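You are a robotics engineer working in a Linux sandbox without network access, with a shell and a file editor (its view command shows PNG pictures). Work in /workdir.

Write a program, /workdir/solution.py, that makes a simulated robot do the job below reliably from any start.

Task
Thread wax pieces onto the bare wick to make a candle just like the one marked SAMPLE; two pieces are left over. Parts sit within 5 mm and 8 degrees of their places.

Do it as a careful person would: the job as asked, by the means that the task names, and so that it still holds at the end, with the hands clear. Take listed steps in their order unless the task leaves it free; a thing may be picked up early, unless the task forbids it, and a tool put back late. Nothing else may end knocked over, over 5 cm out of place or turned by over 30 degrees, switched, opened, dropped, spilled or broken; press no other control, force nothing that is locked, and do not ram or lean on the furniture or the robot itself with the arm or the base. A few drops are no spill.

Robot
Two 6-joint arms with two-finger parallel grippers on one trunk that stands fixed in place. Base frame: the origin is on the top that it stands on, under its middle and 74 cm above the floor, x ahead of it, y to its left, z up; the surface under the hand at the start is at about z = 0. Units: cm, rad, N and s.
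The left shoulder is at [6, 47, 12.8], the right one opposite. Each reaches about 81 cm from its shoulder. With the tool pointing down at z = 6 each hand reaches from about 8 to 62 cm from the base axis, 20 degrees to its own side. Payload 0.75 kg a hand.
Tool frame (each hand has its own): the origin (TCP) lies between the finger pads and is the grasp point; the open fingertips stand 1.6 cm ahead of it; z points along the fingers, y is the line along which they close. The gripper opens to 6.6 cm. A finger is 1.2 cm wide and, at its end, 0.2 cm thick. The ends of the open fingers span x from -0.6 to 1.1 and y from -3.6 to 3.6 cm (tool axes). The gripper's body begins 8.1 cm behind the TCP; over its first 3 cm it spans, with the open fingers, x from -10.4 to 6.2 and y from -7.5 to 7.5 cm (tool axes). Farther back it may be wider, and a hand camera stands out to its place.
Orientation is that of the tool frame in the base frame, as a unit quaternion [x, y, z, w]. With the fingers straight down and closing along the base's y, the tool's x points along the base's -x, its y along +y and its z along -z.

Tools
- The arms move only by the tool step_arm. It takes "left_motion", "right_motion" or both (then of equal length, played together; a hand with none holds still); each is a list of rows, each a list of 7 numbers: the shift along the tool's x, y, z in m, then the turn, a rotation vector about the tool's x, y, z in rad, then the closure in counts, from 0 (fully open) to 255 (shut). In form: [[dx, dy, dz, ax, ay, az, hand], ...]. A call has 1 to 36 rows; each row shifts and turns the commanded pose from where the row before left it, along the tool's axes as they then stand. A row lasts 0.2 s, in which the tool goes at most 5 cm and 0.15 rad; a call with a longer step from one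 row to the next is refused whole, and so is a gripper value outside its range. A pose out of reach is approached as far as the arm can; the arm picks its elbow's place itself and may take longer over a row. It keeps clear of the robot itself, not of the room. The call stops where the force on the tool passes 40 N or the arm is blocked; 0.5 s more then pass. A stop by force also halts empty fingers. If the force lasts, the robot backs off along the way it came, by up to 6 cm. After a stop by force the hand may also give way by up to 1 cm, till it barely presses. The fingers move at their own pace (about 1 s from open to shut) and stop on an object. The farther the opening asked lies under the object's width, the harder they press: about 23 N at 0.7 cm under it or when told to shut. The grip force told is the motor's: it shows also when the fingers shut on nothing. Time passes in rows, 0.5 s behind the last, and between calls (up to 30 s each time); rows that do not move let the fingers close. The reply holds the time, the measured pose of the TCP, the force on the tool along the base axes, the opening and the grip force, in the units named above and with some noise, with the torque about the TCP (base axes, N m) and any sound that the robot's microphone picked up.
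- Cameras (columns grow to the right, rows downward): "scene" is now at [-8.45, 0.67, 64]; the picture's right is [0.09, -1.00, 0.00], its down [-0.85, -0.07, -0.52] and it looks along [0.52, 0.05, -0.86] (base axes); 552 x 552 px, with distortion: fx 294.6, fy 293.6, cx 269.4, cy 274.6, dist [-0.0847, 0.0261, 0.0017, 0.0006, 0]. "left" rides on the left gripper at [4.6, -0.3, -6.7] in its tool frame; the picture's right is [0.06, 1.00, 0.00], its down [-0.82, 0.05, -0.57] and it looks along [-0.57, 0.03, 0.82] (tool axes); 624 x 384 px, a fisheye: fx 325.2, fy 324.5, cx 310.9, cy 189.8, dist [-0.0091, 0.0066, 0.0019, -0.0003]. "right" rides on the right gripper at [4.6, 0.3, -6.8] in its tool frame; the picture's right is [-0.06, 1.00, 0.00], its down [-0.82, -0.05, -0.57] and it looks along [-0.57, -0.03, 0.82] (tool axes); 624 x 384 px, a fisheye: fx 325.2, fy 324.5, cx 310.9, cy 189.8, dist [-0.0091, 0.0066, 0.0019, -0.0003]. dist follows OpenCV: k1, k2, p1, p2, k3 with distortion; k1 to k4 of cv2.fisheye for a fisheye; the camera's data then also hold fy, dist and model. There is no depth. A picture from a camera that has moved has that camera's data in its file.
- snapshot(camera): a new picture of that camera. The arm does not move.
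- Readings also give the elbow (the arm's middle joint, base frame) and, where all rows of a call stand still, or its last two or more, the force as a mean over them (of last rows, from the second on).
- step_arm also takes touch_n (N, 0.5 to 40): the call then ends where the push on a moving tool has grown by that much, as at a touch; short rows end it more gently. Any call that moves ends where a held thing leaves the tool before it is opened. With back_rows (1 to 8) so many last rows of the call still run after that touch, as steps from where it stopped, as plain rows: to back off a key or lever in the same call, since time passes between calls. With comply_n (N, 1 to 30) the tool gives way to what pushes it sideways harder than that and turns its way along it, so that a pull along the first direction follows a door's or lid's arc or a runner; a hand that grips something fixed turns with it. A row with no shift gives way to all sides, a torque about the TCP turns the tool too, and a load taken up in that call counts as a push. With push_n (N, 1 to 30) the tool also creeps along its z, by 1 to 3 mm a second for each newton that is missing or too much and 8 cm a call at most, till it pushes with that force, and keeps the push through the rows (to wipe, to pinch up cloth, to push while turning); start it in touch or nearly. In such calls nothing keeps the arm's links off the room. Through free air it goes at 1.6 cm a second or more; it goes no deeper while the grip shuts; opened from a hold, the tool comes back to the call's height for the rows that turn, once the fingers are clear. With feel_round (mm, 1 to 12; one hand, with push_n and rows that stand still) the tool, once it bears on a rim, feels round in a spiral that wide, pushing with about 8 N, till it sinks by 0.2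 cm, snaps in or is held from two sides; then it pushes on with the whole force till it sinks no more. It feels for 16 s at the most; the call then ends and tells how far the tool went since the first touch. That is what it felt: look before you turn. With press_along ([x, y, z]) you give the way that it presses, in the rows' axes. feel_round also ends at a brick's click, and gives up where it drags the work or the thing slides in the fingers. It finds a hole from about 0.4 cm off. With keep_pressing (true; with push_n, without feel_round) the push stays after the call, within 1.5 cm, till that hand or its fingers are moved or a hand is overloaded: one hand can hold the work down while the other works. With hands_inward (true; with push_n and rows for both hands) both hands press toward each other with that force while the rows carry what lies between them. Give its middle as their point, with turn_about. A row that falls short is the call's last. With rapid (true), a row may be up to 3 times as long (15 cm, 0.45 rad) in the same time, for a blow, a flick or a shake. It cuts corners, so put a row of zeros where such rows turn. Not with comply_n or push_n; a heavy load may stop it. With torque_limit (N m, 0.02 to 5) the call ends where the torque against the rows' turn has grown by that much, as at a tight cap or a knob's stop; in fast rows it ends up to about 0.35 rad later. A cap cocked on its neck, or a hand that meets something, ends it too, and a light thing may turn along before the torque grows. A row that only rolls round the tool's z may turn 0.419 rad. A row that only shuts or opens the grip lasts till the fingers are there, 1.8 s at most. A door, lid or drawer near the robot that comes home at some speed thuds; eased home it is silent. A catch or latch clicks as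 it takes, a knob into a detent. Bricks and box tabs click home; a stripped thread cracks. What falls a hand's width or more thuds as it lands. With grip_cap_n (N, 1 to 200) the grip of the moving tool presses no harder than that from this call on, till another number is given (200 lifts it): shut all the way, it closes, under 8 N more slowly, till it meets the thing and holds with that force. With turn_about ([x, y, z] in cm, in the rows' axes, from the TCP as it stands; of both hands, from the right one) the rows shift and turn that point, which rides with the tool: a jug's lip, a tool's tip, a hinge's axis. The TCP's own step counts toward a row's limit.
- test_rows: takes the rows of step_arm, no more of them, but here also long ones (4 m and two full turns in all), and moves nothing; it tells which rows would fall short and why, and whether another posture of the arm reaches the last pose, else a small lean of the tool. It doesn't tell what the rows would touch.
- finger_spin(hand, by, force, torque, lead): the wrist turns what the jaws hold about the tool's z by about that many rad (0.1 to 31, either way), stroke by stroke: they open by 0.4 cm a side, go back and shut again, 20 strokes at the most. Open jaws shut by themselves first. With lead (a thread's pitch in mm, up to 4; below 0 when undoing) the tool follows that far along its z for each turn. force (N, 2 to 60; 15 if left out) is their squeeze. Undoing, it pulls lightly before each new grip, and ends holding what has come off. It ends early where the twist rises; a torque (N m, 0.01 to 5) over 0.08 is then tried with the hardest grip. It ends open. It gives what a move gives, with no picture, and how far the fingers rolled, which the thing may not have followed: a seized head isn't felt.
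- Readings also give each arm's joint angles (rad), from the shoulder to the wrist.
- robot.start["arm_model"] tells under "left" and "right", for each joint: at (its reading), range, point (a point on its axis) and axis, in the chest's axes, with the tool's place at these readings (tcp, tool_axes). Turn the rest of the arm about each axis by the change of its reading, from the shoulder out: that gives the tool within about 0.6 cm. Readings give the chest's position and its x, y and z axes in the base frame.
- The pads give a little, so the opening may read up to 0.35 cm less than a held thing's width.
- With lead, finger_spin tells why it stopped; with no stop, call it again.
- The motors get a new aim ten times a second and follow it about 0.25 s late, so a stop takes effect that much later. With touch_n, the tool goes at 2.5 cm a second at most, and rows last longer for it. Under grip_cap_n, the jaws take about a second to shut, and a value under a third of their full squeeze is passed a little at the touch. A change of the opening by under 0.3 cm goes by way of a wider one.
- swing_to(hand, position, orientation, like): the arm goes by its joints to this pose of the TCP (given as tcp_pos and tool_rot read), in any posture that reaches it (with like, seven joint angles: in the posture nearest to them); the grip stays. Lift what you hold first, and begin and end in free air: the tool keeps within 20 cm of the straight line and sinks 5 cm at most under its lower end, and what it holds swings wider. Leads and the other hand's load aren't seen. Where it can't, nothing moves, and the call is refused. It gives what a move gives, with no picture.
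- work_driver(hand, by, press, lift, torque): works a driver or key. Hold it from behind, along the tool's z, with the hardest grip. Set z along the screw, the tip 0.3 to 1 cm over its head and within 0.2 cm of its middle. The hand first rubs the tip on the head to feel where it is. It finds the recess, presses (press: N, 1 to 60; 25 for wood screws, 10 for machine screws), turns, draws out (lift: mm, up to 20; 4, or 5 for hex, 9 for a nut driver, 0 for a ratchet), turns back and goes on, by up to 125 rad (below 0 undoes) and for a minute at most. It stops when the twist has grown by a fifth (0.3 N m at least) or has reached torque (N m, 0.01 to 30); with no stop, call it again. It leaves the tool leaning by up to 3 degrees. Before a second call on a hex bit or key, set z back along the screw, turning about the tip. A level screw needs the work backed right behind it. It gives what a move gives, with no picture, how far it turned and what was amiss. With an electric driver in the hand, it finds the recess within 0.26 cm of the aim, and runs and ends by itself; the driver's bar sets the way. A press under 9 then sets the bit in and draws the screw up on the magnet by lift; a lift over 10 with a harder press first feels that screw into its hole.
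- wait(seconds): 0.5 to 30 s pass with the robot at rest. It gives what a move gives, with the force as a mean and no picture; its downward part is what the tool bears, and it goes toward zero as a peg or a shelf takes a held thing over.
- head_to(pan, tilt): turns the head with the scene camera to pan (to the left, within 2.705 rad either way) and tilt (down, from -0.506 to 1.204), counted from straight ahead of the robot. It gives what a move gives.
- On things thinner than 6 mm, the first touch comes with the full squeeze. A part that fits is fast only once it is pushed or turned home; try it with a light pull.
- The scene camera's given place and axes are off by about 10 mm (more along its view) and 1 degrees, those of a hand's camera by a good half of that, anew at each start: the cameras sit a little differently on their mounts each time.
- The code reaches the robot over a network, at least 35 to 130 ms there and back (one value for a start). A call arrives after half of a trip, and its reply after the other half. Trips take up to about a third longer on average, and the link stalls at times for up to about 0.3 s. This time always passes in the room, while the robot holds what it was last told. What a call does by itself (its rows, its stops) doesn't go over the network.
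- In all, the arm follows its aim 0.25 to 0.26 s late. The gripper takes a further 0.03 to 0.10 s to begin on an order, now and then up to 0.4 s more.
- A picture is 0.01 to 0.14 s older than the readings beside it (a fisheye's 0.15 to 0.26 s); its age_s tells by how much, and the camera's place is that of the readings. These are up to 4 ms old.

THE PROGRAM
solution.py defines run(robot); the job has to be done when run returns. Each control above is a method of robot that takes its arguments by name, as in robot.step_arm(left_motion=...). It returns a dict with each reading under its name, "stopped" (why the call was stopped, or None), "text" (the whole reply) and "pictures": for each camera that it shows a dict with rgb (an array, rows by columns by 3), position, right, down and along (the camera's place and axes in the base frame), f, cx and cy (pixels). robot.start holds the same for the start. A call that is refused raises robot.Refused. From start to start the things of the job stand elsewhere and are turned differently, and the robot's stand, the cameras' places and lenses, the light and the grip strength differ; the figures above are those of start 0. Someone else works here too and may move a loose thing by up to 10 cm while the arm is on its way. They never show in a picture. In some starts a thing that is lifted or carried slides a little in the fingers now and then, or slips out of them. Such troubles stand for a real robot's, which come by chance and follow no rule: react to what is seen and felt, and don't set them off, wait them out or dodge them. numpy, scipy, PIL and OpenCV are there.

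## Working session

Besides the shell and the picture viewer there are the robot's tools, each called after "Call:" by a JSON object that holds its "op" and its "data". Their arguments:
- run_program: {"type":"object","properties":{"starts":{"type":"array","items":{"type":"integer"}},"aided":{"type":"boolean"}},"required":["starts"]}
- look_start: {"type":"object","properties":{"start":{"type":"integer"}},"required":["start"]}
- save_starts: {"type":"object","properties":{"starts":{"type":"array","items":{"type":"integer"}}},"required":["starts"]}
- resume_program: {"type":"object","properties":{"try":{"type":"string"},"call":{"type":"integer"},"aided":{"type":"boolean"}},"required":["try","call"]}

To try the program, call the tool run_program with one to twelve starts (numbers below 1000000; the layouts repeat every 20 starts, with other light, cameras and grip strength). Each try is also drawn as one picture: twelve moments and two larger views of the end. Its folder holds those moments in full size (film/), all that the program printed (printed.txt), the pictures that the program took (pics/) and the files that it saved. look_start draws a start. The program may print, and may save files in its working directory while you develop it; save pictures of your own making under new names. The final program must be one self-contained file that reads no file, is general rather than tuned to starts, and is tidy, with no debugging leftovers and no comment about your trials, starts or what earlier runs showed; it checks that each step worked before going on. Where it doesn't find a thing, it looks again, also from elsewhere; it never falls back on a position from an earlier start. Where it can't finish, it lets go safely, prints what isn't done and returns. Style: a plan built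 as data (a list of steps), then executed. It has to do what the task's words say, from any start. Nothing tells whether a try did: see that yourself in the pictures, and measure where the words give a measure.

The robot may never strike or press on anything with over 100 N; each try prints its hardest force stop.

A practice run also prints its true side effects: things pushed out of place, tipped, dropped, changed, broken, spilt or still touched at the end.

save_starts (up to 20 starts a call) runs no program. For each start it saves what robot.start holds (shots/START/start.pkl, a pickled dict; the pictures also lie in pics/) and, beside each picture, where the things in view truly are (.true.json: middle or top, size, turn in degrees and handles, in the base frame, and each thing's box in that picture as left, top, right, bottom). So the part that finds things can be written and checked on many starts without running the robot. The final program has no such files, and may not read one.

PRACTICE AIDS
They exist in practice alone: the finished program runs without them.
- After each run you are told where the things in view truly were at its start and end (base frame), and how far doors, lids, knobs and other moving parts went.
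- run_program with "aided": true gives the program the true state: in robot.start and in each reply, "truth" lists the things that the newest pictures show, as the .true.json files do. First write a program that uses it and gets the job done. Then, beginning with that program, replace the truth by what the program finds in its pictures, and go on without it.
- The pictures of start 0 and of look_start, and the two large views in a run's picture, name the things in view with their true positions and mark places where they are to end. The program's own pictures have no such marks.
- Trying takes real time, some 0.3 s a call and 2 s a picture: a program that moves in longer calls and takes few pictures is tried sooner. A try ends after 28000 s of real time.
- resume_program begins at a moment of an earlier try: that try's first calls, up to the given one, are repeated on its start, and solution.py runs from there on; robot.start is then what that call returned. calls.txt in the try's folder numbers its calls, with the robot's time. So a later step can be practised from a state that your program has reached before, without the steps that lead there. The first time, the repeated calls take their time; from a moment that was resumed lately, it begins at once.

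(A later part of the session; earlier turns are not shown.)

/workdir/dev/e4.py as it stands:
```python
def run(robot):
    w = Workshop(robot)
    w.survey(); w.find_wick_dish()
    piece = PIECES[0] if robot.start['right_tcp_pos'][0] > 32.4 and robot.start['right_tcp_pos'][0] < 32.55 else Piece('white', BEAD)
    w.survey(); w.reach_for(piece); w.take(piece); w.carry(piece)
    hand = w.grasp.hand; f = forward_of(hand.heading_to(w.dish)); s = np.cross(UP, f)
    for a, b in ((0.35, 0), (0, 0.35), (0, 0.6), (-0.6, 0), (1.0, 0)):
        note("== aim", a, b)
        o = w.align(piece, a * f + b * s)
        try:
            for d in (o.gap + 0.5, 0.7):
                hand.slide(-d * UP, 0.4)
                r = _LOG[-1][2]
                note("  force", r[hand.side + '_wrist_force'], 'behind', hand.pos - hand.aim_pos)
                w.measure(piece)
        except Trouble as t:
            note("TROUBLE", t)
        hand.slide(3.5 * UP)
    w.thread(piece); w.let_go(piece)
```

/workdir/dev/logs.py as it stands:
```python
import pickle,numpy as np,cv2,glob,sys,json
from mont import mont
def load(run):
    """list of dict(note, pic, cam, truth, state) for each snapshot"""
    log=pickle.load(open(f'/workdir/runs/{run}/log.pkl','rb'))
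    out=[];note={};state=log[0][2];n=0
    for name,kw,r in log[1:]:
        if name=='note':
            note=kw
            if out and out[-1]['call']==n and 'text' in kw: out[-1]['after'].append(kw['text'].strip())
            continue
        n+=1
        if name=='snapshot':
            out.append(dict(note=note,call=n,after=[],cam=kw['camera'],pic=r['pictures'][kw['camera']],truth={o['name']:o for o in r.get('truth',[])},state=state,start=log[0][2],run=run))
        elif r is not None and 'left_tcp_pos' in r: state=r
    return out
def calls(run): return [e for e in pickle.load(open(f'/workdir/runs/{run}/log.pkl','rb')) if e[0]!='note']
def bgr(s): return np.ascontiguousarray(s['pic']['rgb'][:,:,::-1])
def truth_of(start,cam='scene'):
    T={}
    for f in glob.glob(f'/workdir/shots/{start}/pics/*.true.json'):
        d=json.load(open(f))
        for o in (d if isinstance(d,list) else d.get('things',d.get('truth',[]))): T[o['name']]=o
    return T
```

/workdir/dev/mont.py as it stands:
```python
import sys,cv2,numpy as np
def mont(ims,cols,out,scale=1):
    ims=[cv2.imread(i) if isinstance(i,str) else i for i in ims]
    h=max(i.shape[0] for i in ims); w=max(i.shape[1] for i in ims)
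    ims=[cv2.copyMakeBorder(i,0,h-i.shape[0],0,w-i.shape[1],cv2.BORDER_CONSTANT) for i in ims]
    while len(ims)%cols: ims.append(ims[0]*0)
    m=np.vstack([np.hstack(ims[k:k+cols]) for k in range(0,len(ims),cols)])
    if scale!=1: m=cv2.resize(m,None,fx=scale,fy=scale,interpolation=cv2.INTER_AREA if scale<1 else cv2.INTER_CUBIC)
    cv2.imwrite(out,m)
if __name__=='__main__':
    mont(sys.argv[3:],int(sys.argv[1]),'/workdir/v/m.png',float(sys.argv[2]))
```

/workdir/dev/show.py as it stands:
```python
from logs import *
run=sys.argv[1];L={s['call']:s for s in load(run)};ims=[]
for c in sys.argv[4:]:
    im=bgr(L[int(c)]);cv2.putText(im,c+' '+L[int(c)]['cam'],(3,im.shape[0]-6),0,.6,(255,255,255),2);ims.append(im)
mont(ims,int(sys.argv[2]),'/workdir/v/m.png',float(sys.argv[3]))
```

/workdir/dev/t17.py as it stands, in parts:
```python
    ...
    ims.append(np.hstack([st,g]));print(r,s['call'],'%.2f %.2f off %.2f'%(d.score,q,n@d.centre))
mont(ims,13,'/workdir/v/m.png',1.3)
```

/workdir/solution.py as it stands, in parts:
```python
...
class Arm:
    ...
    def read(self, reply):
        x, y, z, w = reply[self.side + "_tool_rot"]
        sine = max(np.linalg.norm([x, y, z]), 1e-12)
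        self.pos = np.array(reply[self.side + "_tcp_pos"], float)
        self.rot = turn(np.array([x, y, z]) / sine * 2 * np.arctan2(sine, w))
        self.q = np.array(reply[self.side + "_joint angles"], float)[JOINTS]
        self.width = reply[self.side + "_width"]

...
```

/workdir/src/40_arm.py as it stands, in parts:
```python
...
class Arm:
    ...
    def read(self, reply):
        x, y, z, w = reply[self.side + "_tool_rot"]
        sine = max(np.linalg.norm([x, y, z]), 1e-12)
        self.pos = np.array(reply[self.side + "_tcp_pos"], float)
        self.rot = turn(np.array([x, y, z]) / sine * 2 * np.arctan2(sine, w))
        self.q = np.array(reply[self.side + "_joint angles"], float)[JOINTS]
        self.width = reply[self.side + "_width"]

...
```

Call:
{"op": "run_program", "data": {"starts": [0,2,4,5], "aided": true}}

```text
start 0: the program ran to its end; ended at 423 s after 230 calls; force stops 0; side effects: none; picture: runs/009_start0/film.png
truly, at the start (base frame, cm): wick dish middle [29.4, 5.2, 8.9], turned -70.0 degrees; blue wax disc middle [10.4, 2.3, 0.8], turned 93.0 degrees; white wax bead middle [29.8, 32.2, 2.0], turned -168.0 degrees; pink wax disc middle [43.9, 35.1, 0.8], turned -52.0 degrees; yellow wax bead middle [35.3, -34.9, 1.1], turned 77.0 degrees; green wax disc middle [11.4, 28.7, 0.8], turned 158.0 degrees; purple wax bead middle [26.2, -34.1, 1.1], turned -161.0 degrees; orange wax disc middle [31.3, -9.1, 1.7], turned 10.0 degrees; red wax cone middle [23.6, 42.1, 1.1], turned 152.0 degrees; white wax disc middle [30.5, 19.0, 1.7], turned -96.0 degrees; wax board middle [24.8, 26.1, 0.5], turned -96.0 degrees; colour board middle [26.5, -16.0, 0.5], turned -90.0 degrees; sample candle middle [48.0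, -8.0, 8.9], turned -72.0 degrees; green wax bead middle [20.1, -22.4, 2.0], turned -90.0 degrees
truly, at the end (base frame, cm): wick dish middle [29.4, 5.1, 8.9], turned -70.0 degrees; blue wax disc middle [29.3, 5.0, 2.6], turned 162.0 degrees; white wax bead middle [29.5, 5.1, 4.4], turned 115.0 degrees; pink wax disc middle [29.4, 5.1, 6.3], turned -69.0 degrees; yellow wax bead middle [35.5, -34.5, 1.1], turned 77.0 degrees; green wax disc middle [11.4, 28.7, 0.8], turned 158.0 degrees; purple wax bead middle [26.2, -34.1, 1.1], turned -161.0 degrees; orange wax disc middle [31.3, -9.1, 1.7], turned 10.0 degrees; red wax cone middle [23.6, 42.1, 1.1], turned 152.0 degrees; wax board middle [24.8, 26.1, 0.5], turned -96.0 degrees; green wax bead middle [20.1, -22.4, 2.0], turned -90.0 degrees; white wax disc middle [30.5, 19.0, 1.7], turned -96.0 degrees; colour board middle [26.5, -16.0, 0.5], turned -90.0 degrees; sample candle middle [48.0, -8.0, 8.9], turned -72.0 degrees
thread: the watching camera does not find the yellow bead
thread: the watching camera does not find the yellow bead
thread: the watching camera does not find the yellow bead
thread: the watching camera does not find the yellow bead
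thread: the watching camera does not find the yellow bead
thread: the watching camera does not find the yellow bead
thread: the watching camera does not find the yellow bead
thread: the watching camera does not find the yellow bead
Not done: still to be threaded are the yellow bead, the green disc, the purple bead, the orange small disc, the red cone.

start 2: the program ran to its end; ended at 1011 s after 518 calls; force stops 0; side effects: none; picture: runs/009_start2/film.png
truly, at the start (base frame, cm): wick dish middle [17.8, -3.1, 8.9], turned -178.0 degrees; blue wax disc middle [20.6, -36.6, 1.4], turned -76.0 degrees; white wax bead middle [18.8, 10.0, 2.0], turned -168.0 degrees; pink wax disc middle [44.9, 25.6, 0.8], turned 124.0 degrees; yellow wax bead middle [30.9, -2.8, 1.1], turned -98.0 degrees; green wax disc middle [-0.5, 27.4, 0.8], turned -122.0 degrees; purple wax bead middle [43.1, -35.1, 1.1], turned 48.0 degrees; orange wax disc middle [13.1, -23.3, 1.7], turned -102.0 degrees; red wax cone middle [18.0, 18.6, 2.0], turned -88.0 degrees; sample candle middle [45.8, -21.1, 8.9], turned -86.0 degrees; white wax disc middle [27.4, 9.8, 1.7], turned -84.0 degrees; colour board middle [19.2, -25.8, 0.5], turned -87.0 degrees; wax board middle [20.3, 15.5, 0.5], turned -84.0 degrees; green wax bead middle [13.2, -32.5, 2.0], turned -87.0 degrees
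truly, at the end (base frame, cm): wick dish middle [17.8, -3.1, 8.9], turned -178.0 degrees; blue wax disc middle [17.8, -3.1, 2.5], turned -143.0 degrees; pink wax disc middle [17.8, -3.2, 6.2], turned 108.0 degrees; green wax disc middle [17.8, -3.2, 9.9], turned -11.0 degrees; purple wax bead middle [17.8, -3.2, 11.8], turned 64.0 degrees; orange wax disc middle [17.8, -3.2, 13.6], turned -57.0 degrees; red wax cone middle [18.5, 18.6, 2.0], turned -85.0 degrees; green wax bead middle [13.2, -32.5, 2.0], turned -87.0 degrees; sample candle middle [45.8, -21.1, 8.9], turned -86.0 degrees; colour board middle [19.2, -25.7, 0.5], turned -87.0 degrees; wax board middle [20.2, 15.5, 0.5], turned -84.0 degrees; white wax disc middle [27.3, 9.9, 1.7], turned -84.0 degrees
reach_for: the right arm stopped short (held back)
reach_for: the right arm stopped short (held back)
thread: the wick does not show under the piece
thread: the wick does not show under the piece
thread: the wick does not show under the piece
thread: the watching camera does not find the red cone
thread: the watching camera does not find the red cone
thread: the watching camera does not find the red cone
thread: the watching camera does not find the red cone
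thread: the watching camera does not find the red cone
thread: the watching camera does not find the red cone
thread: the watching camera does not find the red cone
thread: the watching camera does not find the red cone
Not done: still to be threaded are the red cone.

start 4: the program ran to its end; ended at 494 s after 280 calls; force stops 0; side effects: none; picture: runs/009_start4/film.png
truly, at the start (base frame, cm): wick dish middle [32.3, 1.0, 8.9], turned -44.0 degrees; blue wax disc middle [49.3, 14.6, 0.8], turned 162.0 degrees; white wax bead middle [34.9, -13.8, 2.0], turned -37.0 degrees; pink wax disc middle [24.0, 16.3, 1.7], turned 106.0 degrees; yellow wax bead middle [16.8, 4.8, 1.1], turned -87.0 degrees; green wax disc middle [40.0, 32.0, 1.4], turned 79.0 degrees; purple wax bead middle [31.2, -24.3, 2.0], turned 3.0 degrees; orange wax disc middle [46.1, -32.2, 0.8], turned 68.0 degrees; red wax cone middle [13.9, 21.9, 1.1], turned -1.0 degrees; colour board middle [30.8, -20.2, 0.5], turned -88.0 degrees; sample candle middle [54.6, -17.3, 8.9], turned -122.0 degrees; green wax bead middle [24.7, -26.9, 2.0], turned -88.0 degrees; white wax disc middle [37.9, 14.6, 1.7], turned -90.0 degrees; wax board middle [31.5, 21.0, 0.5], turned -90.0 degrees
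truly, at the end (base frame, cm): wick dish middle [32.4, 0.9, 8.9], turned -44.0 degrees; blue wax disc middle [32.5, 0.8, 2.6], turned 139.0 degrees; white wax bead middle [32.5, 0.8, 4.4], turned 4.0 degrees; pink wax disc middle [32.4, 0.8, 6.3], turned 135.0 degrees; yellow wax bead middle [17.1, 5.2, 1.1], turned -89.0 degrees; green wax disc middle [40.0, 32.0, 1.4], turned 79.0 degrees; purple wax bead middle [31.2, -24.3, 2.0], turned 3.0 degrees; orange wax disc middle [46.1, -32.2, 0.8], turned 68.0 degrees; red wax cone middle [13.9, 21.9, 1.1], turned -1.0 degrees; green wax bead middle [24.7, -26.9, 2.0], turned -88.0 degrees; wax board middle [31.5, 21.0, 0.5], turned -90.0 degrees; colour board middle [30.8, -20.2, 0.5], turned -88.0 degrees; white wax disc middle [37.9, 14.6, 1.7], turned -90.0 degrees; sample candle middle [54.6, -17.3, 8.9], turned -122.0 degrees
thread: the watching camera does not find the yellow bead
thread: the watching camera does not find the yellow bead
thread: the watching camera does not find the yellow bead
thread: the watching camera does not find the yellow bead
thread: the watching camera does not find the yellow bead
thread: the watching camera does not find the yellow bead
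thread: the watching camera does not find the yellow bead
thread: the watching camera does not find the yellow bead
Not done: still to be threaded are the yellow bead, the green disc, the purple bead, the orange small disc, the red cone.

start 5: the program ran to its end; ended at 733 s after 393 calls; force stops 0; side effects: none; picture: runs/009_start5/film.png
truly, at the start (base frame, cm): wick dish middle [24.1, 5.0, 8.9], turned -87.0 degrees; blue wax disc middle [37.9, 3.9, 0.8], turned -63.0 degrees; white wax bead middle [25.5, 17.2, 2.0], turned -90.0 degrees; pink wax disc middle [26.0, 42.7, 0.8], turned -46.0 degrees; yellow wax bead middle [15.2, -11.8, 1.6], turned -53.0 degrees; green wax disc middle [17.6, 24.3, 1.7], turned -29.0 degrees; purple wax bead middle [42.8, -24.6, 1.1], turned 74.0 degrees; orange wax disc middle [22.0, -34.7, 0.8], turned -38.0 degrees; red wax cone middle [42.7, 18.1, 1.1], turned -2.0 degrees; white wax disc middle [32.9, 19.6, 1.7], turned -90.0 degrees; colour board middle [26.5, -16.0, 0.5], turned -90.0 degrees; wax board middle [26.5, 26.0, 0.5], turned -90.0 degrees; green wax bead middle [20.1, -22.4, 2.0], turned -90.0 degrees; sample candle middle [51.0, -0.2, 8.9], turned -66.0 degrees
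truly, at the end (base frame, cm): wick dish middle [24.1, 4.5, 8.9], turned -82.0 degrees; blue wax disc middle [24.2, 4.4, 2.6], turned -47.0 degrees; white wax bead middle [24.2, 4.4, 4.4], turned -121.0 degrees; pink wax disc middle [24.2, 4.5, 6.3], turned -24.0 degrees; yellow wax bead middle [24.2, 4.5, 8.1], turned -169.0 degrees; green wax disc middle [24.2, 4.5, 10.0], turned 13.0 degrees; purple wax bead middle [26.6, -38.1, 1.1], turned 102.0 degrees; orange wax disc middle [22.0, -34.7, 0.8], turned -38.0 degrees; red wax cone middle [42.7, 18.1, 1.1], turned -2.0 degrees; wax board middle [26.4, 26.0, 0.5], turned -90.0 degrees; green wax bead middle [20.1, -22.4, 2.0], turned -90.0 degrees; white wax disc middle [32.8, 19.6, 1.7], turned -90.0 degrees; colour board middle [26.5, -16.0, 0.5], turned -90.0 degrees
thread: the watching camera does not find the white bead
thread: the watching camera does not find the white bead
thread: the watching camera does not find the white bead
thread: the watching camera does not find the white bead
get_clear: the left arm stopped short (held back)
thread: the watching camera does not find the yellow bead
thread: the watching camera does not find the yellow bead
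thread: the wick does not show under the piece
thread: the wick does not show under the piece
thread: the wick does not show under the piece
get_clear: the right arm stopped short (stopped in row 21 (right hand): the held thing left the tool; the commanded pose is now the measured one)
thread: the watching camera does not find the purple bead
thread: the watching camera does not find the purple bead
thread: the watching camera does not find the purple bead
thread: the watching camera does not find the purple bead
Not done: still to be threaded are the purple bead, the orange small disc, the red cone.
```

```bash
cd /workdir; ls runs; for s in 0 2 4 5; do echo "#### $s"; grep -n -B3 "TROUBLE" runs/009_start$s/notes.txt | grep -E "measure|TROUBLE|dish " | cut -c1-200 | awk '!seen[substr($0,index($0," "),0) NR%1]++ || 1' | head -14; done
```

```text
002_start0
005_start0
005_start12
005_start2
005_start8
006_start0
006_start1
007_start0
007_start1
008_start0
008_start1
009_start0
009_start2
009_start4
009_start5
#### 0
172- 148   dish 0.69 0.94 [28.03  5.78  0.42] [0.04 0.03 1.  ] wick 0.68
174- 150   measure 0.19 0.39 0.71 wick 0.57 0.73 rough [0.86 0.13 5.1 ] aside [0.42 0.33] gap 5.32 tilt 1.55 tip [29.05  5.85 16.96]
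175: 150 TROUBLE thread the watching camera does not find the yellow bead
189- 158   dish 0.75 0.94 [28.06  5.7   0.38] [0.06 0.01 1.  ] wick 0.58
191- 160   measure 0.16 0.42 1.00 wick 0.47 0.75 rough [1.43 0.84 4.76] aside [0.88 1.17] gap 5.08 tilt -0.23 tip [28.61  4.84 17.3 ]
192: 160 TROUBLE thread the watching camera does not find the yellow bead
206- 168   dish 0.72 0.94 [28.02  5.73  0.42] [ 0.06 -0.01  1.  ] wick 0.70
208- 170   measure 0.17 0.43 1.00 wick 0.57 0.75 rough [1.27 0.83 4.82] aside [0.73 1.11] gap 5.12 tilt -0.05 tip [28.6   4.83 17.38]
209: 170 TROUBLE thread the watching camera does not find the yellow bead
223- 178   dish 0.75 0.94 [27.99  5.75  0.48] [ 0.06 -0.    1.  ] wick 0.71
225- 180   measure 0.33 0.37 0.00 wick 0.56 0.77 rough [1.31 1.83 3.52] aside [1.04 1.86] gap 3.64 tilt -0.12 tip [28.28  4.26 18.61]
226: 180 TROUBLE thread the watching camera does not find the yellow bead
240- 188   dish 0.71 0.93 [28.    5.79  0.49] [0.04 0.02 1.  ] wick 0.66
242- 190   measure 0.38 0.37 0.00 wick 0.50 0.76 rough [1.52 1.8  3.13] aside [1.22 1.92] gap 3.30 tilt 0.01 tip [28.3   4.23 18.53]
#### 2
30:  21 TROUBLE reach_for the right arm stopped short (held back)
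51:  39 TROUBLE reach_for the right arm stopped short (held back)
349- 301   measure 0.56 0.64 0.70 wick 0.60 0.00 rough [ 0.02 -0.13 -1.46] aside [ 0.08 -0.15] gap -1.50 tilt 0.59 tip [17.6  -3.11 17.83]
350: 301 TROUBLE thread the wick does not show under the piece
375- 321   measure 0.56 0.63 0.51 wick 0.57 0.00 rough [-0.15 -0.08 -1.26] aside [-0.14 -0.08] gap -1.27 tilt 0.04 tip [17.55 -3.3  17.78]
376: 321 TROUBLE thread the wick does not show under the piece
401- 341   measure 0.59 0.62 0.47 wick 0.58 0.00 rough [-0.11 -0.1  -1.37] aside [-0.11 -0.03] gap -1.33 tilt 0.20 tip [17.51 -3.4  17.81]
402: 341 TROUBLE thread the wick does not show under the piece
466- 394   measure 0.03 0.43 1.00 wick 0.48 0.80 rough [ 0.73 -0.74  0.58] aside [ 0.27 -1.04] gap 0.97 tilt 0.04 tip [17.33 -1.68 17.34]
467: 394 TROUBLE thread the watching camera does not find the red cone
487- 408   measure 0.25 0.43 0.50 wick 0.44 0.79 rough [-0.08 -0.01  0.43] aside [-0.18  0.02] gap 0.48 tilt -0.08 tip [17.69 -2.89 17.89]
488: 408 TROUBLE thread the watching camera does not find the red cone
517- 431   measure 0.59 0.43 0.07 wick 0.48 0.79 rough [-0.06  0.16  0.61] aside [-0.08  0.11] gap 0.64 tilt -0.16 tip [17.72 -2.97 17.79]
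519- 434   measure 0.10 0.44 0.94 wick 0.41 0.00 rough [ 0.77 -0.81 -0.35] aside [ 0.31 -1.15] gap 0.07 tilt 0.08 tip [17.35 -1.73 17.18]
#### 4
192- 166   measure 0.22 0.50 0.84 wick 0.49 0.71 rough [0.09 0.2  0.5 ] aside [0.11 0.12] gap 0.44 tilt -0.44 tip [32.68  0.72 17.39]
193: 166 TROUBLE thread the watching camera does not find the yellow bead
214- 181   measure 0.31 0.49 0.53 wick 0.50 0.72 rough [0.09 0.14 0.6 ] aside [0.07 0.12] gap 0.60 tilt -0.59 tip [32.69  0.75 17.42]
215: 181 TROUBLE thread the watching camera does not find the yellow bead
242- 202   measure 0.30 0.50 0.95 wick 0.47 0.73 rough [-0.02  0.2   0.65] aside [-0.    0.14] gap 0.60 tilt -0.25 tip [32.69  0.71 17.29]
243: 202 TROUBLE thread the watching camera does not find the yellow bead
270- 223   measure 0.30 0.49 0.90 wick 0.43 0.74 rough [0.02 0.18 0.57] aside [0.   0.18] gap 0.58 tilt -0.15 tip [32.7   0.66 17.39]
271: 223 TROUBLE thread the watching camera does not find the yellow bead
293- 239   measure 0.32 0.48 0.52 wick 0.45 0.74 rough [0.12 0.09 0.61] aside [0.13 0.02] gap 0.56 tilt -0.74 tip [32.68  0.72 17.37]
294: 239 TROUBLE thread the watching camera does not find the yellow bead
315- 254   measure 0.30 0.48 0.49 wick 0.50 0.73 rough [0.1  0.19 0.58] aside [0.07 0.18] gap 0.59 tilt -0.47 tip [32.67  0.69 17.36]
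316: 254 TROUBLE thread the watching camera does not find the yellow bead
330- 262   dish 0.81 0.94 [31.89  1.92  0.24] [0.03 0.02 1.  ] wick 0.71
332- 264   measure 0.39 0.45 0.06 wick 0.52 0.64 rough [0.16 0.12 5.13] aside [-0.25  0.35] gap 5.36 tilt 1.61 tip [32.86  0.6  17.29]
#### 5
89-  73   measure 0.18 0.53 0.86 wick 0.51 0.70 rough [-1.11 -0.73 -1.42] aside [-0.15  0.61] gap -2.88 tilt 0.23 tip [24.49  4.17 21.25]
90:  73 TROUBLE thread the watching camera does not find the white bead
112-  89   measure 0.18 0.53 0.98 wick 0.54 0.72 rough [-1.03 -0.73 -1.4 ] aside [-0.06  0.65] gap -2.87 tilt 0.47 tip [24.53  4.14 21.33]
113:  89 TROUBLE thread the watching camera does not find the white bead
138- 108   measure 0.42 0.64 0.28 wick 0.47 0.68 rough [0.08 0.08 0.46] aside [0.06 0.04] gap 0.49 tilt -1.23 tip [24.31  4.69 17.74]
140- 111   measure 0.19 0.33 1.00 wick 0.45 0.71 rough [-1.59  0.79 -0.8 ] aside [-0.78  1.97] gap -1.98 tilt -0.46 tip [25.23  2.65 19.63]
141: 111 TROUBLE thread the watching camera does not find the white bead
163- 127   measure 0.17 0.54 1.00 wick 0.55 0.72 rough [-1.11 -0.68 -1.33] aside [-0.07  0.67] gap -2.83 tilt 0.22 tip [24.54  4.09 21.22]
164: 127 TROUBLE thread the watching camera does not find the white bead
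202: 159 TROUBLE get_clear the left arm stopped short (held back)
269- 216   dish 0.79 0.95 [25.09  3.87  1.2 ] [-0.04  0.03  1.  ] wick 0.63
271- 218   measure 0.17 0.50 1.00 wick 0.47 0.10 rough [0.12 1.46 5.25] aside [-0.19  1.9 ] gap 5.52 tilt 0.08 tip [25.11  3.48 16.95]
272: 218 TROUBLE thread the watching camera does not find the yellow bead
286- 226   dish 0.68 0.93 [24.88  4.16  1.24] [-0.03  0.02  1.  ] wick 0.64
```

```bash
cd /workdir; ls -la --time-style=full-iso runs/009_start*/{solution.py,log.pkl,film.png} solution.py | cut -c24-140; for s in 0 2 4 5; do grep -c snapshot runs/009_start$s/calls.txt; done; cd dev; cat > crops.py <<'E'
from logs import *; from lib import *
def watcher_shots(run):
    L=load(run);piece=None
    txt=open(f'/workdir/runs/{run}/notes.txt').read().split('\n')
    cur={}
    for l in txt:
        if '== ' in l and len(l.split())>3: piece=' '.join(l.split()[3:])
        if ' measure ' in l: cur[int(l.split()[0])]=(piece,l)
    return [(s,*cur[s['call']]) for s in L if s['call'] in cur]
if __name__=='__main__':
    ims=[]
    for a in sys.argv[1:]:
        run,cs=a.split(':');W={s['call']:(s,p,l) for s,p,l in watcher_shots(run)}
        for c in cs.split(','):
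            s,p,l=W[int(c)];im=bgr(s)[110:330,200:420].copy();im=cv2.resize(im,(400,400),interpolation=cv2.INTER_CUBIC)
            cv2.putText(im,run[4:]+' '+c,(3,390),0,.6,(0,0,255),2);ims.append(im)
    mont(ims,4,'/workdir/v/m.png',1)
E
python3 crops.py 009_start0:150,180 009_start4:166,264 009_start5:73,108,111,218 009_start2:301,394,408,431
```

```text
t   1187339 1970-01-01 00:00:00.000000000 +0000 runs/009_start0/film.png
t  78207035 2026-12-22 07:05:11.610267585 +0000 runs/009_start0/log.pkl
t     76357 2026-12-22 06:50:33.102617640 +0000 runs/009_start0/solution.py
t   1064582 1970-01-01 00:00:00.000000000 +0000 runs/009_start2/film.png
t 173813088 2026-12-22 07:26:45.394209482 +0000 runs/009_start2/log.pkl
t     76357 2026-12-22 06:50:37.538844754 +0000 runs/009_start2/solution.py
t   1133851 1970-01-01 00:00:00.000000000 +0000 runs/009_start4/film.png
t  94212627 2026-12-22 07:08:03.478259866 +0000 runs/009_start4/log.pkl
t     76357 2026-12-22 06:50:37.723972221 +0000 runs/009_start4/solution.py
t   1132576 1970-01-01 00:00:00.000000000 +0000 runs/009_start5/film.png
t 133391811 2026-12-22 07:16:59.946235774 +0000 runs/009_start5/log.pkl
t     76357 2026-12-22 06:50:38.331292810 +0000 runs/009_start5/solution.py
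t     76357 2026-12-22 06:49:15.942310503 +0000 solution.py
101
230
123
175
```

View /workdir/v/m.png

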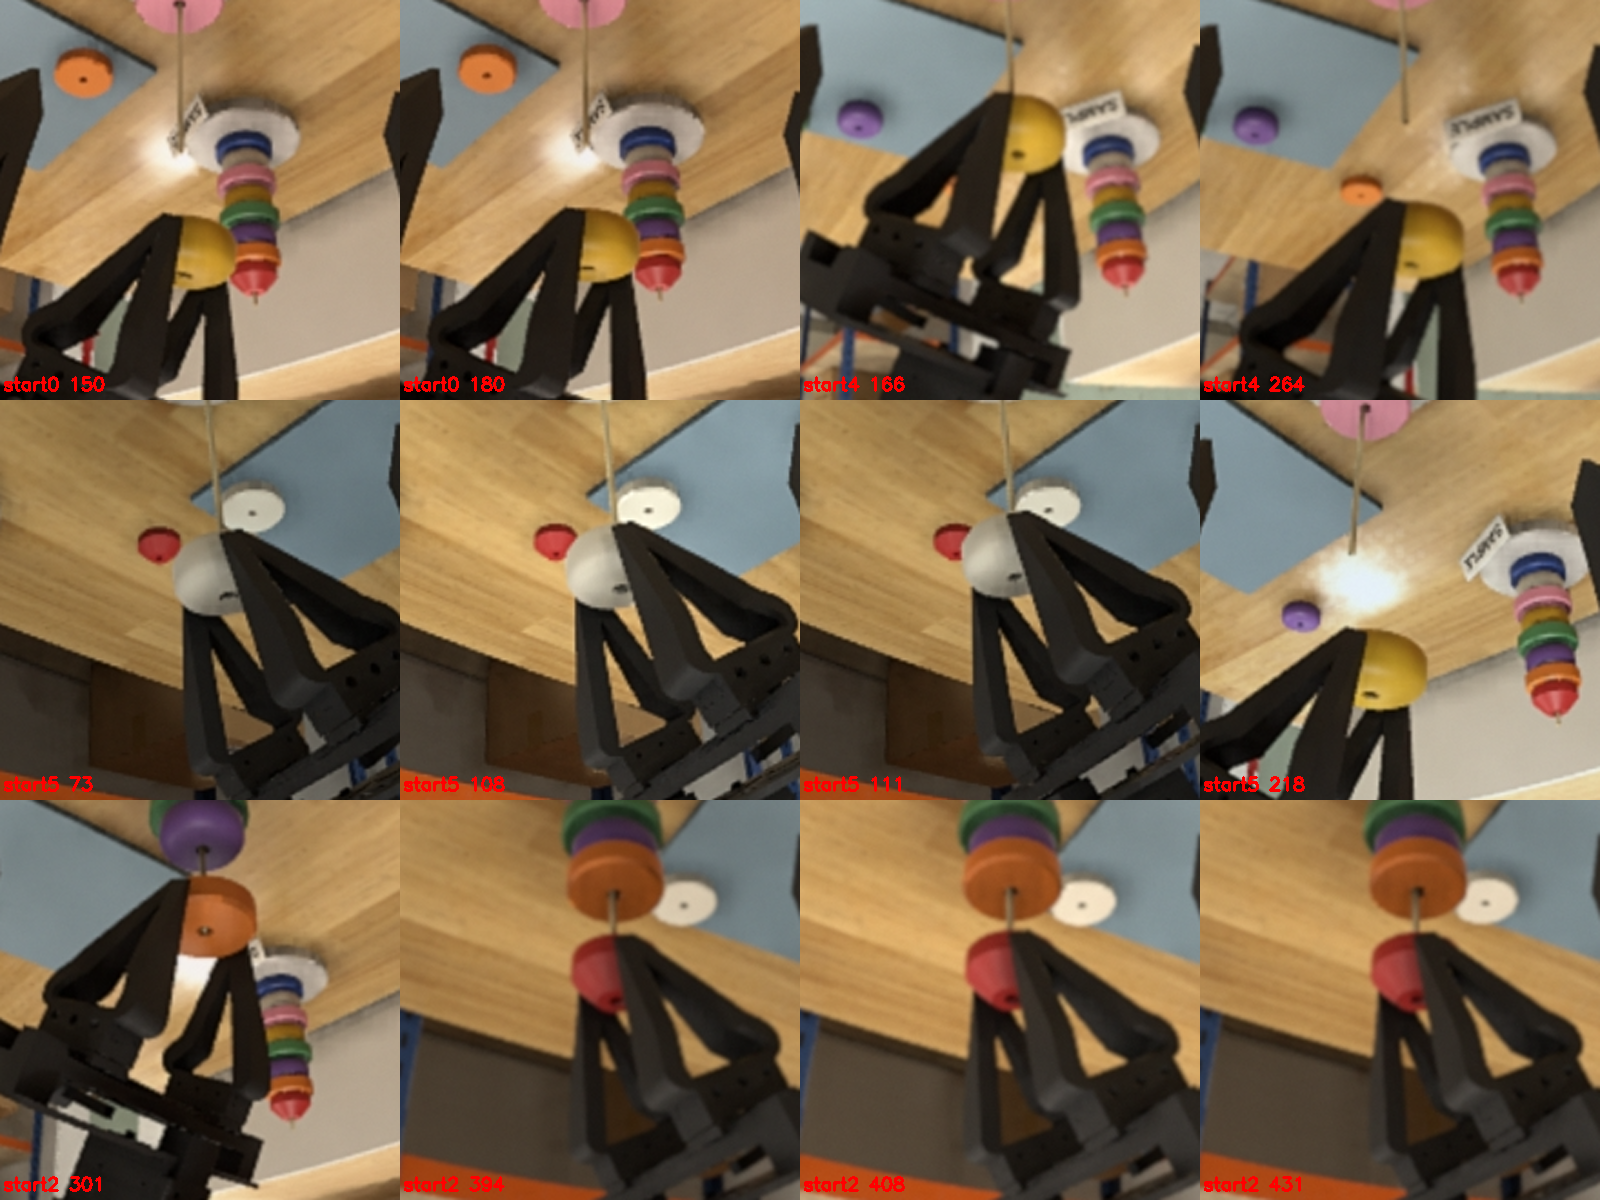

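```bash
cd /workdir; sed -n 14,75p runs/009_start2/notes.txt | cut -c1-170; echo ....; sed -n 186,206p runs/009_start5/notes.txt | cut -c1-170; echo ....; grep -n -B12 -A42 "left the tool" runs/009_start5/notes.txt | cut -c1-170
```

```text
   9   travel right [ 30.45 -29.9   15.5 ] gap 11.88 1
  11   read right ['blue disc', 'white bead', 'pink disc', 'yellow bead', 'green disc', 'purple bead', 'orange small disc', 'red cone'] 0.86
  11   travel right [ 34.25 -33.71  15.5 ] gap 12.35 1
  13   read right ['blue disc', 'white bead', 'pink disc', 'yellow bead', 'green disc', 'purple bead', 'orange small disc', 'red cone'] 0.91
  13 == get_clear blue disc
  13   travel right [ 32. -42.  28.] gap 12.35 1
  14 == find blue disc
  15 dishes [ 43.23 -20.96   1.25] [16.61 -3.04  1.25]
  15 survey ['blue disc [ 19. -36.]', 'green disc [-2. 27.]', 'green bead [ 12. -33.]', 'orange small disc [ 12. -23.]', 'pink disc [43. 25.]', 'purple bead [ 41. -34.]',
  15 == reach_for blue disc
  15   grasp choice right cost 2.96 swing -120.00 lean 25.00
  15   travel right [ 18.41 -30.67  10.48] gap 8.65 1
  17   piece 0.97 0.98 1.00 [ 20.05 -36.78   0.77] [ 0.03 -0.3   0.95]
  17   grasp choice right cost 2.49 swing -117.24 lean 25.00
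  19   piece 0.99 0.98 1.00 [ 20.27 -36.57   1.16] [ 0.02 -0.3   0.95]
  20   come down 0 [ 0.02 -0.03 -0.1 ] lag [-8. 10.  7. -3. -1.  5.] [-1  1  1 -1 -1  1]
  21 TROUBLE reach_for the right arm stopped short (held back)
  21 == get_clear blue disc
  21   travel right [ 32. -42.  28.] gap 2.87 1
  22 == find blue disc
  23 dishes [ 43.22 -20.98   1.25] [16.61 -3.04  1.25]
  23 survey ['blue disc [ 19. -36.]', 'green disc [-2. 27.]', 'green bead [ 12. -33.]', 'orange small disc [ 12. -23.]', 'pink disc [43. 25.]', 'purple bead [ 41. -34.]',
  23 == reach_for blue disc
  23   grasp choice right cost 4.35 swing 105.00 lean 25.00
  23   travel right [ 23.9  -39.71  10.48] gap 6.68 1
  25   piece 0.95 0.98 1.00 [ 20.76 -36.2    1.35] [-0.   -0.31  0.95]
  25   grasp choice right cost 5.06 swing -120.00 lean 25.00
  25   travel right [ 20.14 -30.92  10.57] gap 6.94 1
  28   piece 0.82 0.98 1.00 [ 20.16 -36.56   0.93] [ 0.02 -0.31  0.95]
  30   piece 0.98 0.98 1.00 [ 20.32 -36.56   1.15] [ 0.02 -0.31  0.95]
  31   come down 0 [-0.17 -0.28 -0.26] lag [-9.  4.  3.  1. -7. -2.] [-1  1  1 -1 -1  1]
  32   come down 1 [-0.04 -0.04  0.03] lag [-7.  6.  2. -0. -8. -0.] [-1  1  1 -1 -1  1]
  34   piece 0.99 0.98 1.00 [ 20.37 -36.57   1.28] [ 0.02 -0.31  0.95]
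  34   miss 0.05 0.11 1.67
  36   come down 0 [0.06 0.02 1.78] lag [ -5.  48.  43.  -7. -93.   8.] [-1  1  1 -1 -1  1]
  37   come down 1 [-0.24 -0.08  0.07] lag [-12.  63.  34.  -6. -95.   3.] [-1  1  1 -1 -1  1]
  38   come down 2 [-0.03  0.02  0.02] lag [-14.  61.  36.  -6. -98.   1.] [-1  1  1 -1 -1  1]
  39 TROUBLE reach_for the right arm stopped short (held back)
  39 == get_clear blue disc
  39   travel right [ 32. -42.  28.] gap 3.14 1
  40 == find blue disc
  41 dishes [ 43.22 -20.96   1.25] [16.61 -3.04  1.25]
  41 survey ['blue disc [ 19. -36.]', 'green disc [-2. 27.]', 'green bead [ 12. -33.]', 'orange small disc [ 12. -23.]', 'pink disc [43. 25.]', 'purple bead [ 41. -34.]',
  41 == reach_for blue disc
  41   grasp choice right cost 4.35 swing 105.00 lean 25.00
  41   travel right [ 23.9  -39.71  10.48] gap 6.68 1
  43   piece 0.97 0.98 1.00 [ 20.8  -36.22   1.37] [-0.   -0.31  0.95]
  43   grasp choice right cost 5.65 swing 107.70 lean 25.00
  45   piece 0.86 0.98 1.00 [ 20.89 -36.46   1.37] [-0.01 -0.3   0.95]
  46   come down 0 [-0.3  -0.02 -0.2 ] lag [ 0.  6. -2. -2. -3. -6.] [-1  1  1  1 -1 -1]
  47   come down 1 [ 0.17 -0.    0.07] lag [ -0.   7.   1.  -1.  -3. -11.] [-1  1  1  1 -1 -1]
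  49   piece 0.69 0.97 1.00 [ 20.91 -36.74   1.46] [ 0.01 -0.27  0.96]
  49   miss -0.10 -0.11 -0.04
  49 == take blue disc
  52   held 0.81 0.98 1.00 [ 0.39 -0.02  1.12] [-0.44 -0.01 -0.9 ] 5.30
  52 == carry blue disc
  52   heading 5 depth 12.90 fall 3.50
  52   travel right [16.58 -3.2  24.17] gap 4.26 1
  53   travel left [ 6.58  8.12 29.  ] gap 3.95 3
  54 == thread blue disc
  55   dish 0.97 1.00 [16.59 -2.68 -0.12] [0.04 0.02 1.  ] wick 0.76
  56   held 0.90 0.98 1.00 [0.39 0.01 1.16] [-0.43 -0.01 -0.9 ] 5.30
....
 143   measure 0.41 0.63 0.00 wick 0.50 0.69 rough [0.15 0.17 0.39] aside [0.11 0.16] gap 0.41 tilt -0.11 tip [24.32  4.66 17.76]
 144   come down 0 [-0.02 -0.11  0.05] lag [-12.   7.   0.  12.   0.  -7.] [-1  1  1 -1 -1  1]
 145   come down 1 [ 0.03 -0.04 -0.  ] lag [-11.   5.   3.  10.  -2.  -5.] [-1  1  1 -1 -1  1]
 146   held 0.92 0.93 1.00 [0.9  0.01 1.3 ] [-0.39  0.   -0.92] 4.23
 147   measure 0.46 0.60 0.00 wick 0.51 0.71 rough [0.13 0.13 0.56] aside [0.1  0.11] gap 0.59 tilt -0.10 tip [24.32  4.63 17.69]
 149   held 0.94 0.93 1.00 [0.9  0.01 1.29] [-0.39  0.   -0.92] 4.23
 150   measure 0.39 0.62 0.00 wick 0.49 0.73 rough [ 0.16 -0.   -0.15] aside [0.1  0.02] gap -0.13 tilt -1.07 tip [24.41  4.69 17.7 ]
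 150   try on -0.35 held up 0.27 turned 0.07
 152   held 0.90 0.94 1.00 [0.89 0.01 1.3 ] [-0.39 -0.   -0.92] 4.23
 153   measure 0.52 0.61 0.00 wick 0.50 0.79 rough [ 0.2   0.   -1.29] aside [0.05 0.04] gap -1.23 tilt -1.50 tip [24.46  4.71 17.58]
 153   try on -1.30 held up 0.23 turned 0.24
 154 == let_go white bead
 157   top 0.82 0.97 [ 0.05 -0.57 -0.26]
 157 == get_clear pink disc
 157   travel right [ 32. -42.  28.] gap 5.87 1
 158   travel left [32. 42. 28.] gap 3.07 1
 159 TROUBLE get_clear the left arm stopped short (held back)
 159 == get_clear pink disc
 159   travel left [32. 42. 28.] gap 17.16 1
 160 == find pink disc
 161 dishes [50.04 -0.5   1.25] [25.11  4.48  1.25]
....
419- 330 == carry purple bead
420- 330   heading 5 depth 7.20 fall 0.30
421- 330   travel right [25.09  5.21 25.19] gap 5.97 1
422- 331   travel left [14.63 15.64 29.  ] gap 3.06 3
423- 332 == thread purple bead
424- 333   dish 0.74 0.90 [24.98  3.99  0.94] [-0.03  0.01  1.  ] wick 0.78
425- 334   held 0.97 0.95 1.00 [0.96 0.01 1.81] [-0.28  0.   -0.96] 4.19
426- 335   measure 0.53 0.56 0.00 wick 0.52 0.21 rough [0.02 1.39 5.45] aside [-0.3   1.81] gap 5.72 tilt -4.72 tip [25.29  3.53 16.64]
427- 335 TROUBLE thread the wick does not show under the piece
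428- 335 == get_clear purple bead
429- 336   travel left [32. 42. 28.] gap 3.54 3
430- 337   travel right [ 32. -42.  28.] gap 6.68 1
431: 338 TROUBLE get_clear the right arm stopped short (stopped in row 21 (right hand): the held thing left the tool; the commanded pose is now the measured one)
432- 338 == get_clear purple bead
433- 340   travel right [ 32. -42.  28.] gap 18.70 1
434- 341 == find purple bead
435- 342 dishes [50.05 -0.49  1.25] [25.18  4.47  1.25]
436- 342 survey ['green bead [ 21. -22.]', 'orange small disc [ 22. -34.]', 'purple bead [ 26. -37.]', 'red cone [43. 18.]', 'white disc [34. 20.]']
437- 342 == reach_for purple bead
438- 342   grasp choice right cost 2.05 swing -60.00 lean 25.00
439- 342   travel right [ 21.52 -34.13  10.73] gap 4.01 1
440- 344   piece 0.95 0.86 1.00 [ 26.7  -39.19   1.25] [-0.01  0.04  1.  ]
441- 344   grasp choice right cost 1.21 swing -55.23 lean 25.00
442- 346   piece 0.95 0.88 1.00 [ 26.47 -38.99   1.13] [-0.    0.03  1.  ]
443- 347   come down 0 [ 0.3  -0.08  0.03] lag [ -0.  -0.  19.   0. -10.   5.] [-1  1  1 -1 -1  1]
444- 348   come down 1 [0.06 0.01 0.09] lag [ 2.  3. 20. -1. -9. 11.] [-1  1  1 -1 -1  1]
445- 350   piece 0.78 0.82 1.00 [ 26.42 -38.77   1.18] [0.01 0.02 1.  ]
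446- 350   miss 0.31 -0.08 -0.13
447- 350 == take purple bead
448- 353   held 0.79 0.91 1.00 [ 0.65 -0.    0.85] [-0.43  0.   -0.9 ] 4.29
449- 353 == carry purple bead
450- 353   heading 5 depth 7.20 fall 0.30
451- 353   travel right [25.09  5.14 24.39] gap 4.14 1
452- 354   travel left [14.63 15.64 29.  ] gap 3.45 3
453- 355 == thread purple bead
454- 356   dish 0.66 0.90 [24.79  4.04  1.08] [-0.03  0.02  1.  ] wick 0.78
455- 357   held 0.72 0.97 1.00 [0.67 0.03 0.88] [-0.41  0.02 -0.91] 4.25
456- 358   measure 0.31 0.43 0.00 wick 0.51 0.17 rough [0.68 1.04 5.46] aside [0.18 1.54] gap 5.81 tilt 1.69 tip [25.51  3.45 16.54]
457- 358 TROUBLE thread the watching camera does not find the purple bead
458- 358 == get_clear purple bead
459- 359   travel left [32. 42. 28.] gap 4.17 3
460- 360   travel right [ 32. -42.  28.] gap 6.66 1
461- 362   held 0.81 0.94 1.00 [0.68 0.04 0.86] [-0.42  0.03 -0.91] 4.25
462- 362   heading 5 depth 7.20 fall 0.30
463- 362 == find purple bead
464- 363 dishes [50.01 -0.52  1.25] [25.18  4.47  1.25]
465- 363 survey ['green bead [ 21. -22.]', 'orange small disc [ 22. -34.]', 'red cone [43. 18.]', 'white disc [34. 20.]']
466- 363 == carry purple bead
467- 363   heading 5 depth 7.20 fall 0.30
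468- 363   travel right [25.16  5.15 24.42] gap 5.35 1
469- 364   travel left [14.63 15.64 29.  ] gap 3.81 3
470- 365 == thread purple bead
471- 366   dish 0.71 0.91 [24.97  4.08  1.07] [-0.03  0.02  1.  ] wick 0.78
472- 367   held 0.67 0.97 1.00 [0.67 0.04 0.88] [-0.41  0.02 -0.91] 4.25
473- 368   measure 0.34 0.42 0.00 wick 0.47 0.18 rough [0.51 0.94 5.31] aside [0.09 1.48] gap 5.66 tilt -2.12 tip [25.43  3.45 16.64]
```

```bash
cd /workdir/dev; cat > t19.py <<'E'
from logs import *; from lib import *
for run,cs in (('009_start2',(20,21,33,39)),('009_start5',(158,159,160,337,338))):
    C=calls(run)
    for c in cs:
        n,kw,r=C[c];side='left' if 'left_motion' in kw else 'right'
        print(run,c,n,len(kw.get(side+'_motion',[])),r['stopped'],r[side+'_tcp_pos'],r[side+'_joint angles'],r[side+'_wrist_force'],r['clock']);print('    ',r['text'][:260].replace('\n',' | '))
E
python3 t19.py; grep -n "purple" ../runs/009_start5/notes.txt | head -3 >/dev/null; sed -n 396,420p ../runs/009_start5/notes.txt | cut -c1-150;  python3 show.py 009_start2 3 0.85 19 22 34 2>/dev/null || python3 show.py 009_start2 3 0.85 19 34 49
```

```text
009_start2 20 step_arm 8 None [20.33, -36.97, 5.13] [0.752, -0.384, 0.0, 2.597, -0.148, 0.984, 2.264] [-0.4, 1.4, 3.0] 48.7
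     clock: 48.7 | left_tcp_pos: [31.8, 42.14, 27.78] | left_tool_rot: [0.091, 0.972, -0.029, 0.214] | left_wrist_force: [0.9, -0.4, -0.2] | left_moment: [-0.02, 0.03, 0.04] | left_width: 6.58 | left_grip_force: 0.1 | left_joint angles: [0.166, -0.59, 0.0, 1.998, 0.028, 1.3, -0.
009_start2 21 step_arm 5 None [20.35, -37.01, 4.76] [0.75, -0.375, 0.0, 2.604, -0.15, 0.967, 2.264] [-0.4, 1.7, 3.3] 49.6
     clock: 49.6 | left_tcp_pos: [31.79, 42.14, 27.78] | left_tool_rot: [0.091, 0.972, -0.029, 0.214] | left_wrist_force: [1.2, -1.4, 0.1] | left_moment: [0.02, 0.04, 0.07] | left_width: 6.58 | left_grip_force: 0.1 | left_joint angles: [0.166, -0.59, 0.0, 1.998, 0.028, 1.3, -0.0
009_start2 33 step_arm 6 None [20.38, -36.97, 4.16] [0.733, -0.344, 0.0, 2.604, -0.134, 0.949, 2.286] [0.6, 0.8, 3.1] 84.3
     clock: 84.3 | left_tcp_pos: [31.76, 42.17, 27.8] | left_tool_rot: [0.091, 0.972, -0.029, 0.215] | left_wrist_force: [0.2, -0.5, -0.3] | left_moment: [-0.02, 0.02, 0.0] | left_width: 6.58 | left_grip_force: 0.0 | left_joint angles: [0.164, -0.592, 0.0, 2.0, 0.028, 1.3, -0.02
009_start2 39 step_arm 6 None [20.43, -37.01, 4.02] [0.728, -0.342, 0.0, 2.608, -0.134, 0.939, 2.276] [0.0, 0.8, 2.5] 93.8
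     clock: 93.8 | left_tcp_pos: [31.76, 42.18, 27.8] | left_tool_rot: [0.091, 0.972, -0.029, 0.215] | left_wrist_force: [0.6, 0.1, 0.1] | left_moment: [0.0, 0.0, -0.01] | left_width: 6.58 | left_grip_force: 0.1 | left_joint angles: [0.164, -0.593, 0.0, 2.0, 0.028, 1.3, -0.024] | 
009_start5 158 step_arm 18 None [31.89, -41.88, 27.98] [0.187, -0.583, 0.0, 1.986, 0.014, 1.307, -0.003] [3.6, 1.7, 4.2] 290.8
     clock: 290.8 | left_tcp_pos: [24.24, 5.26, 18.87] | left_tool_rot: [0.535, 0.816, -0.11, 0.189] | left_wrist_force: [-0.5, -1.3, -3.5] | left_mean force: [-0.87, -1.31, -3.4] | left_moment: [-0.07, -0.08, 0.1] | left_width: 6.58 | left_grip_force: 0.1 | left_joint angles: [1.
009_start5 159 step_arm 20 None [32.3, 42.72, 26.31] [0.084, -0.595, 0.0, 2.058, 0.11, 1.232, -0.129] [4.1, -2.3, 3.5] 295.4
     clock: 295.4 | left_tcp_pos: [32.3, 42.72, 26.31] | left_tool_rot: [0.097, 0.969, -0.05, 0.223] | left_wrist_force: [4.1, -2.3, 3.5] | left_mean force: [4.18, -1.98, 3.11] | left_moment: [-0.01, -0.12, 0.1] | left_width: 6.58 | left_grip_force: 0.1 | left_joint angles: [0.084
009_start5 160 step_arm 5 None [31.74, 42.38, 27.63] [0.175, -0.595, 0.0, 2.007, 0.003, 1.295, -0.009] [-2.1, 2.0, -5.4] 297.0
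     clock: 297.0 | left_tcp_pos: [31.74, 42.38, 27.63] | left_tool_rot: [0.089, 0.972, -0.02, 0.215] | left_wrist_force: [-2.1, 2.0, -5.4] | left_mean force: [-2.36, 2.18, -4.78] | left_moment: [-0.05, -0.11, -0.1] | left_width: 6.58 | left_grip_force: 0.1 | left_joint angles: [0
009_start5 337 step_arm 17 None [31.94, 41.95, 28.25] [0.194, -0.586, 0.0, 1.981, -0.003, 1.306, 0.003] [4.7, -2.5, 4.3] 608.8
     clock: 608.8 | left_tcp_pos: [31.94, 41.95, 28.25] | left_tool_rot: [0.092, 0.971, -0.02, 0.217] | left_wrist_force: [4.7, -2.5, 4.3] | left_moment: [0.07, 0.12, 0.04] | left_width: 6.62 | left_grip_force: 0.0 | left_joint angles: [0.194, -0.586, 0.0, 1.981, -0.003, 1.306, 
009_start5 338 step_arm 22 stopped in row 21 (right hand): the held thing left the tool; the commanded pose is now the measured one [33.49, -38.74, 28.86] [0.293, -0.497, 0.0, 1.899, -0.002, 1.318, 0.017] [-2.9, -1.2, -4.1] 613.3
     clock: 613.3 | left_tcp_pos: [31.91, 41.96, 28.2] | left_tool_rot: [0.092, 0.971, -0.02, 0.217] | left_wrist_force: [0.1, -0.8, 0.4] | left_moment: [-0.01, 0.12, 0.01] | left_width: 6.62 | left_grip_force: 0.0 | left_joint angles: [0.194, -0.586, 0.0, 1.984, -0.003, 1.306, 
 317   travel right [ 32. -42.  28.] gap 6.58 1
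 319   held 0.97 0.93 1.00 [0.77 0.02 1.31] [-0.41  0.01 -0.91] 4.21
 319   heading 5 depth 7.20 fall 0.30
 319 == find purple bead
 320 dishes [50.05 -0.49  1.25] [25.18  4.47  1.25]
 320 survey ['green bead [ 21. -22.]', 'orange small disc [ 22. -34.]', 'red cone [43. 18.]', 'white disc [34. 20.]']
 320 == carry purple bead
 320   heading 5 depth 7.20 fall 0.30
 320   travel right [25.07  5.07 24.86] gap 5.69 1
 321   travel left [14.63 15.64 29.  ] gap 3.37 3
 322 == thread purple bead
 323   dish 0.70 0.90 [24.88  4.16  1.26] [-0.03  0.02  1.  ] wick 0.78
 324   held 1.00 0.96 1.00 [0.77 0.02 1.31] [-0.4   0.02 -0.92] 4.21
 325   measure 0.71 0.58 0.00 wick 0.47 0.19 rough [1.53 0.05 4.24] aside [1.58 0.09] gap 4.23 tilt 1.51 tip [23.46  5.11 18.06]
 325 TROUBLE thread the wick does not show under the piece
 325 == get_clear purple bead
 326   travel left [32. 42. 28.] gap 4.03 3
 327   travel right [ 32. -42.  28.] gap 6.69 1
 329   held 0.95 0.93 1.00 [0.9  0.01 1.63] [-0.33  0.   -0.94] 4.21
 329   heading 5 depth 7.20 fall 0.30
 329 == find purple bead
 330 dishes [50.06 -0.49  1.25] [25.18  4.47  1.25]
 330 survey ['green bead [ 21. -22.]', 'orange small disc [ 22. -34.]', 'red cone [43. 18.]', 'white disc [34. 20.]']
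 330 == carry purple bead
 330   heading 5 depth 7.20 fall 0.30
```

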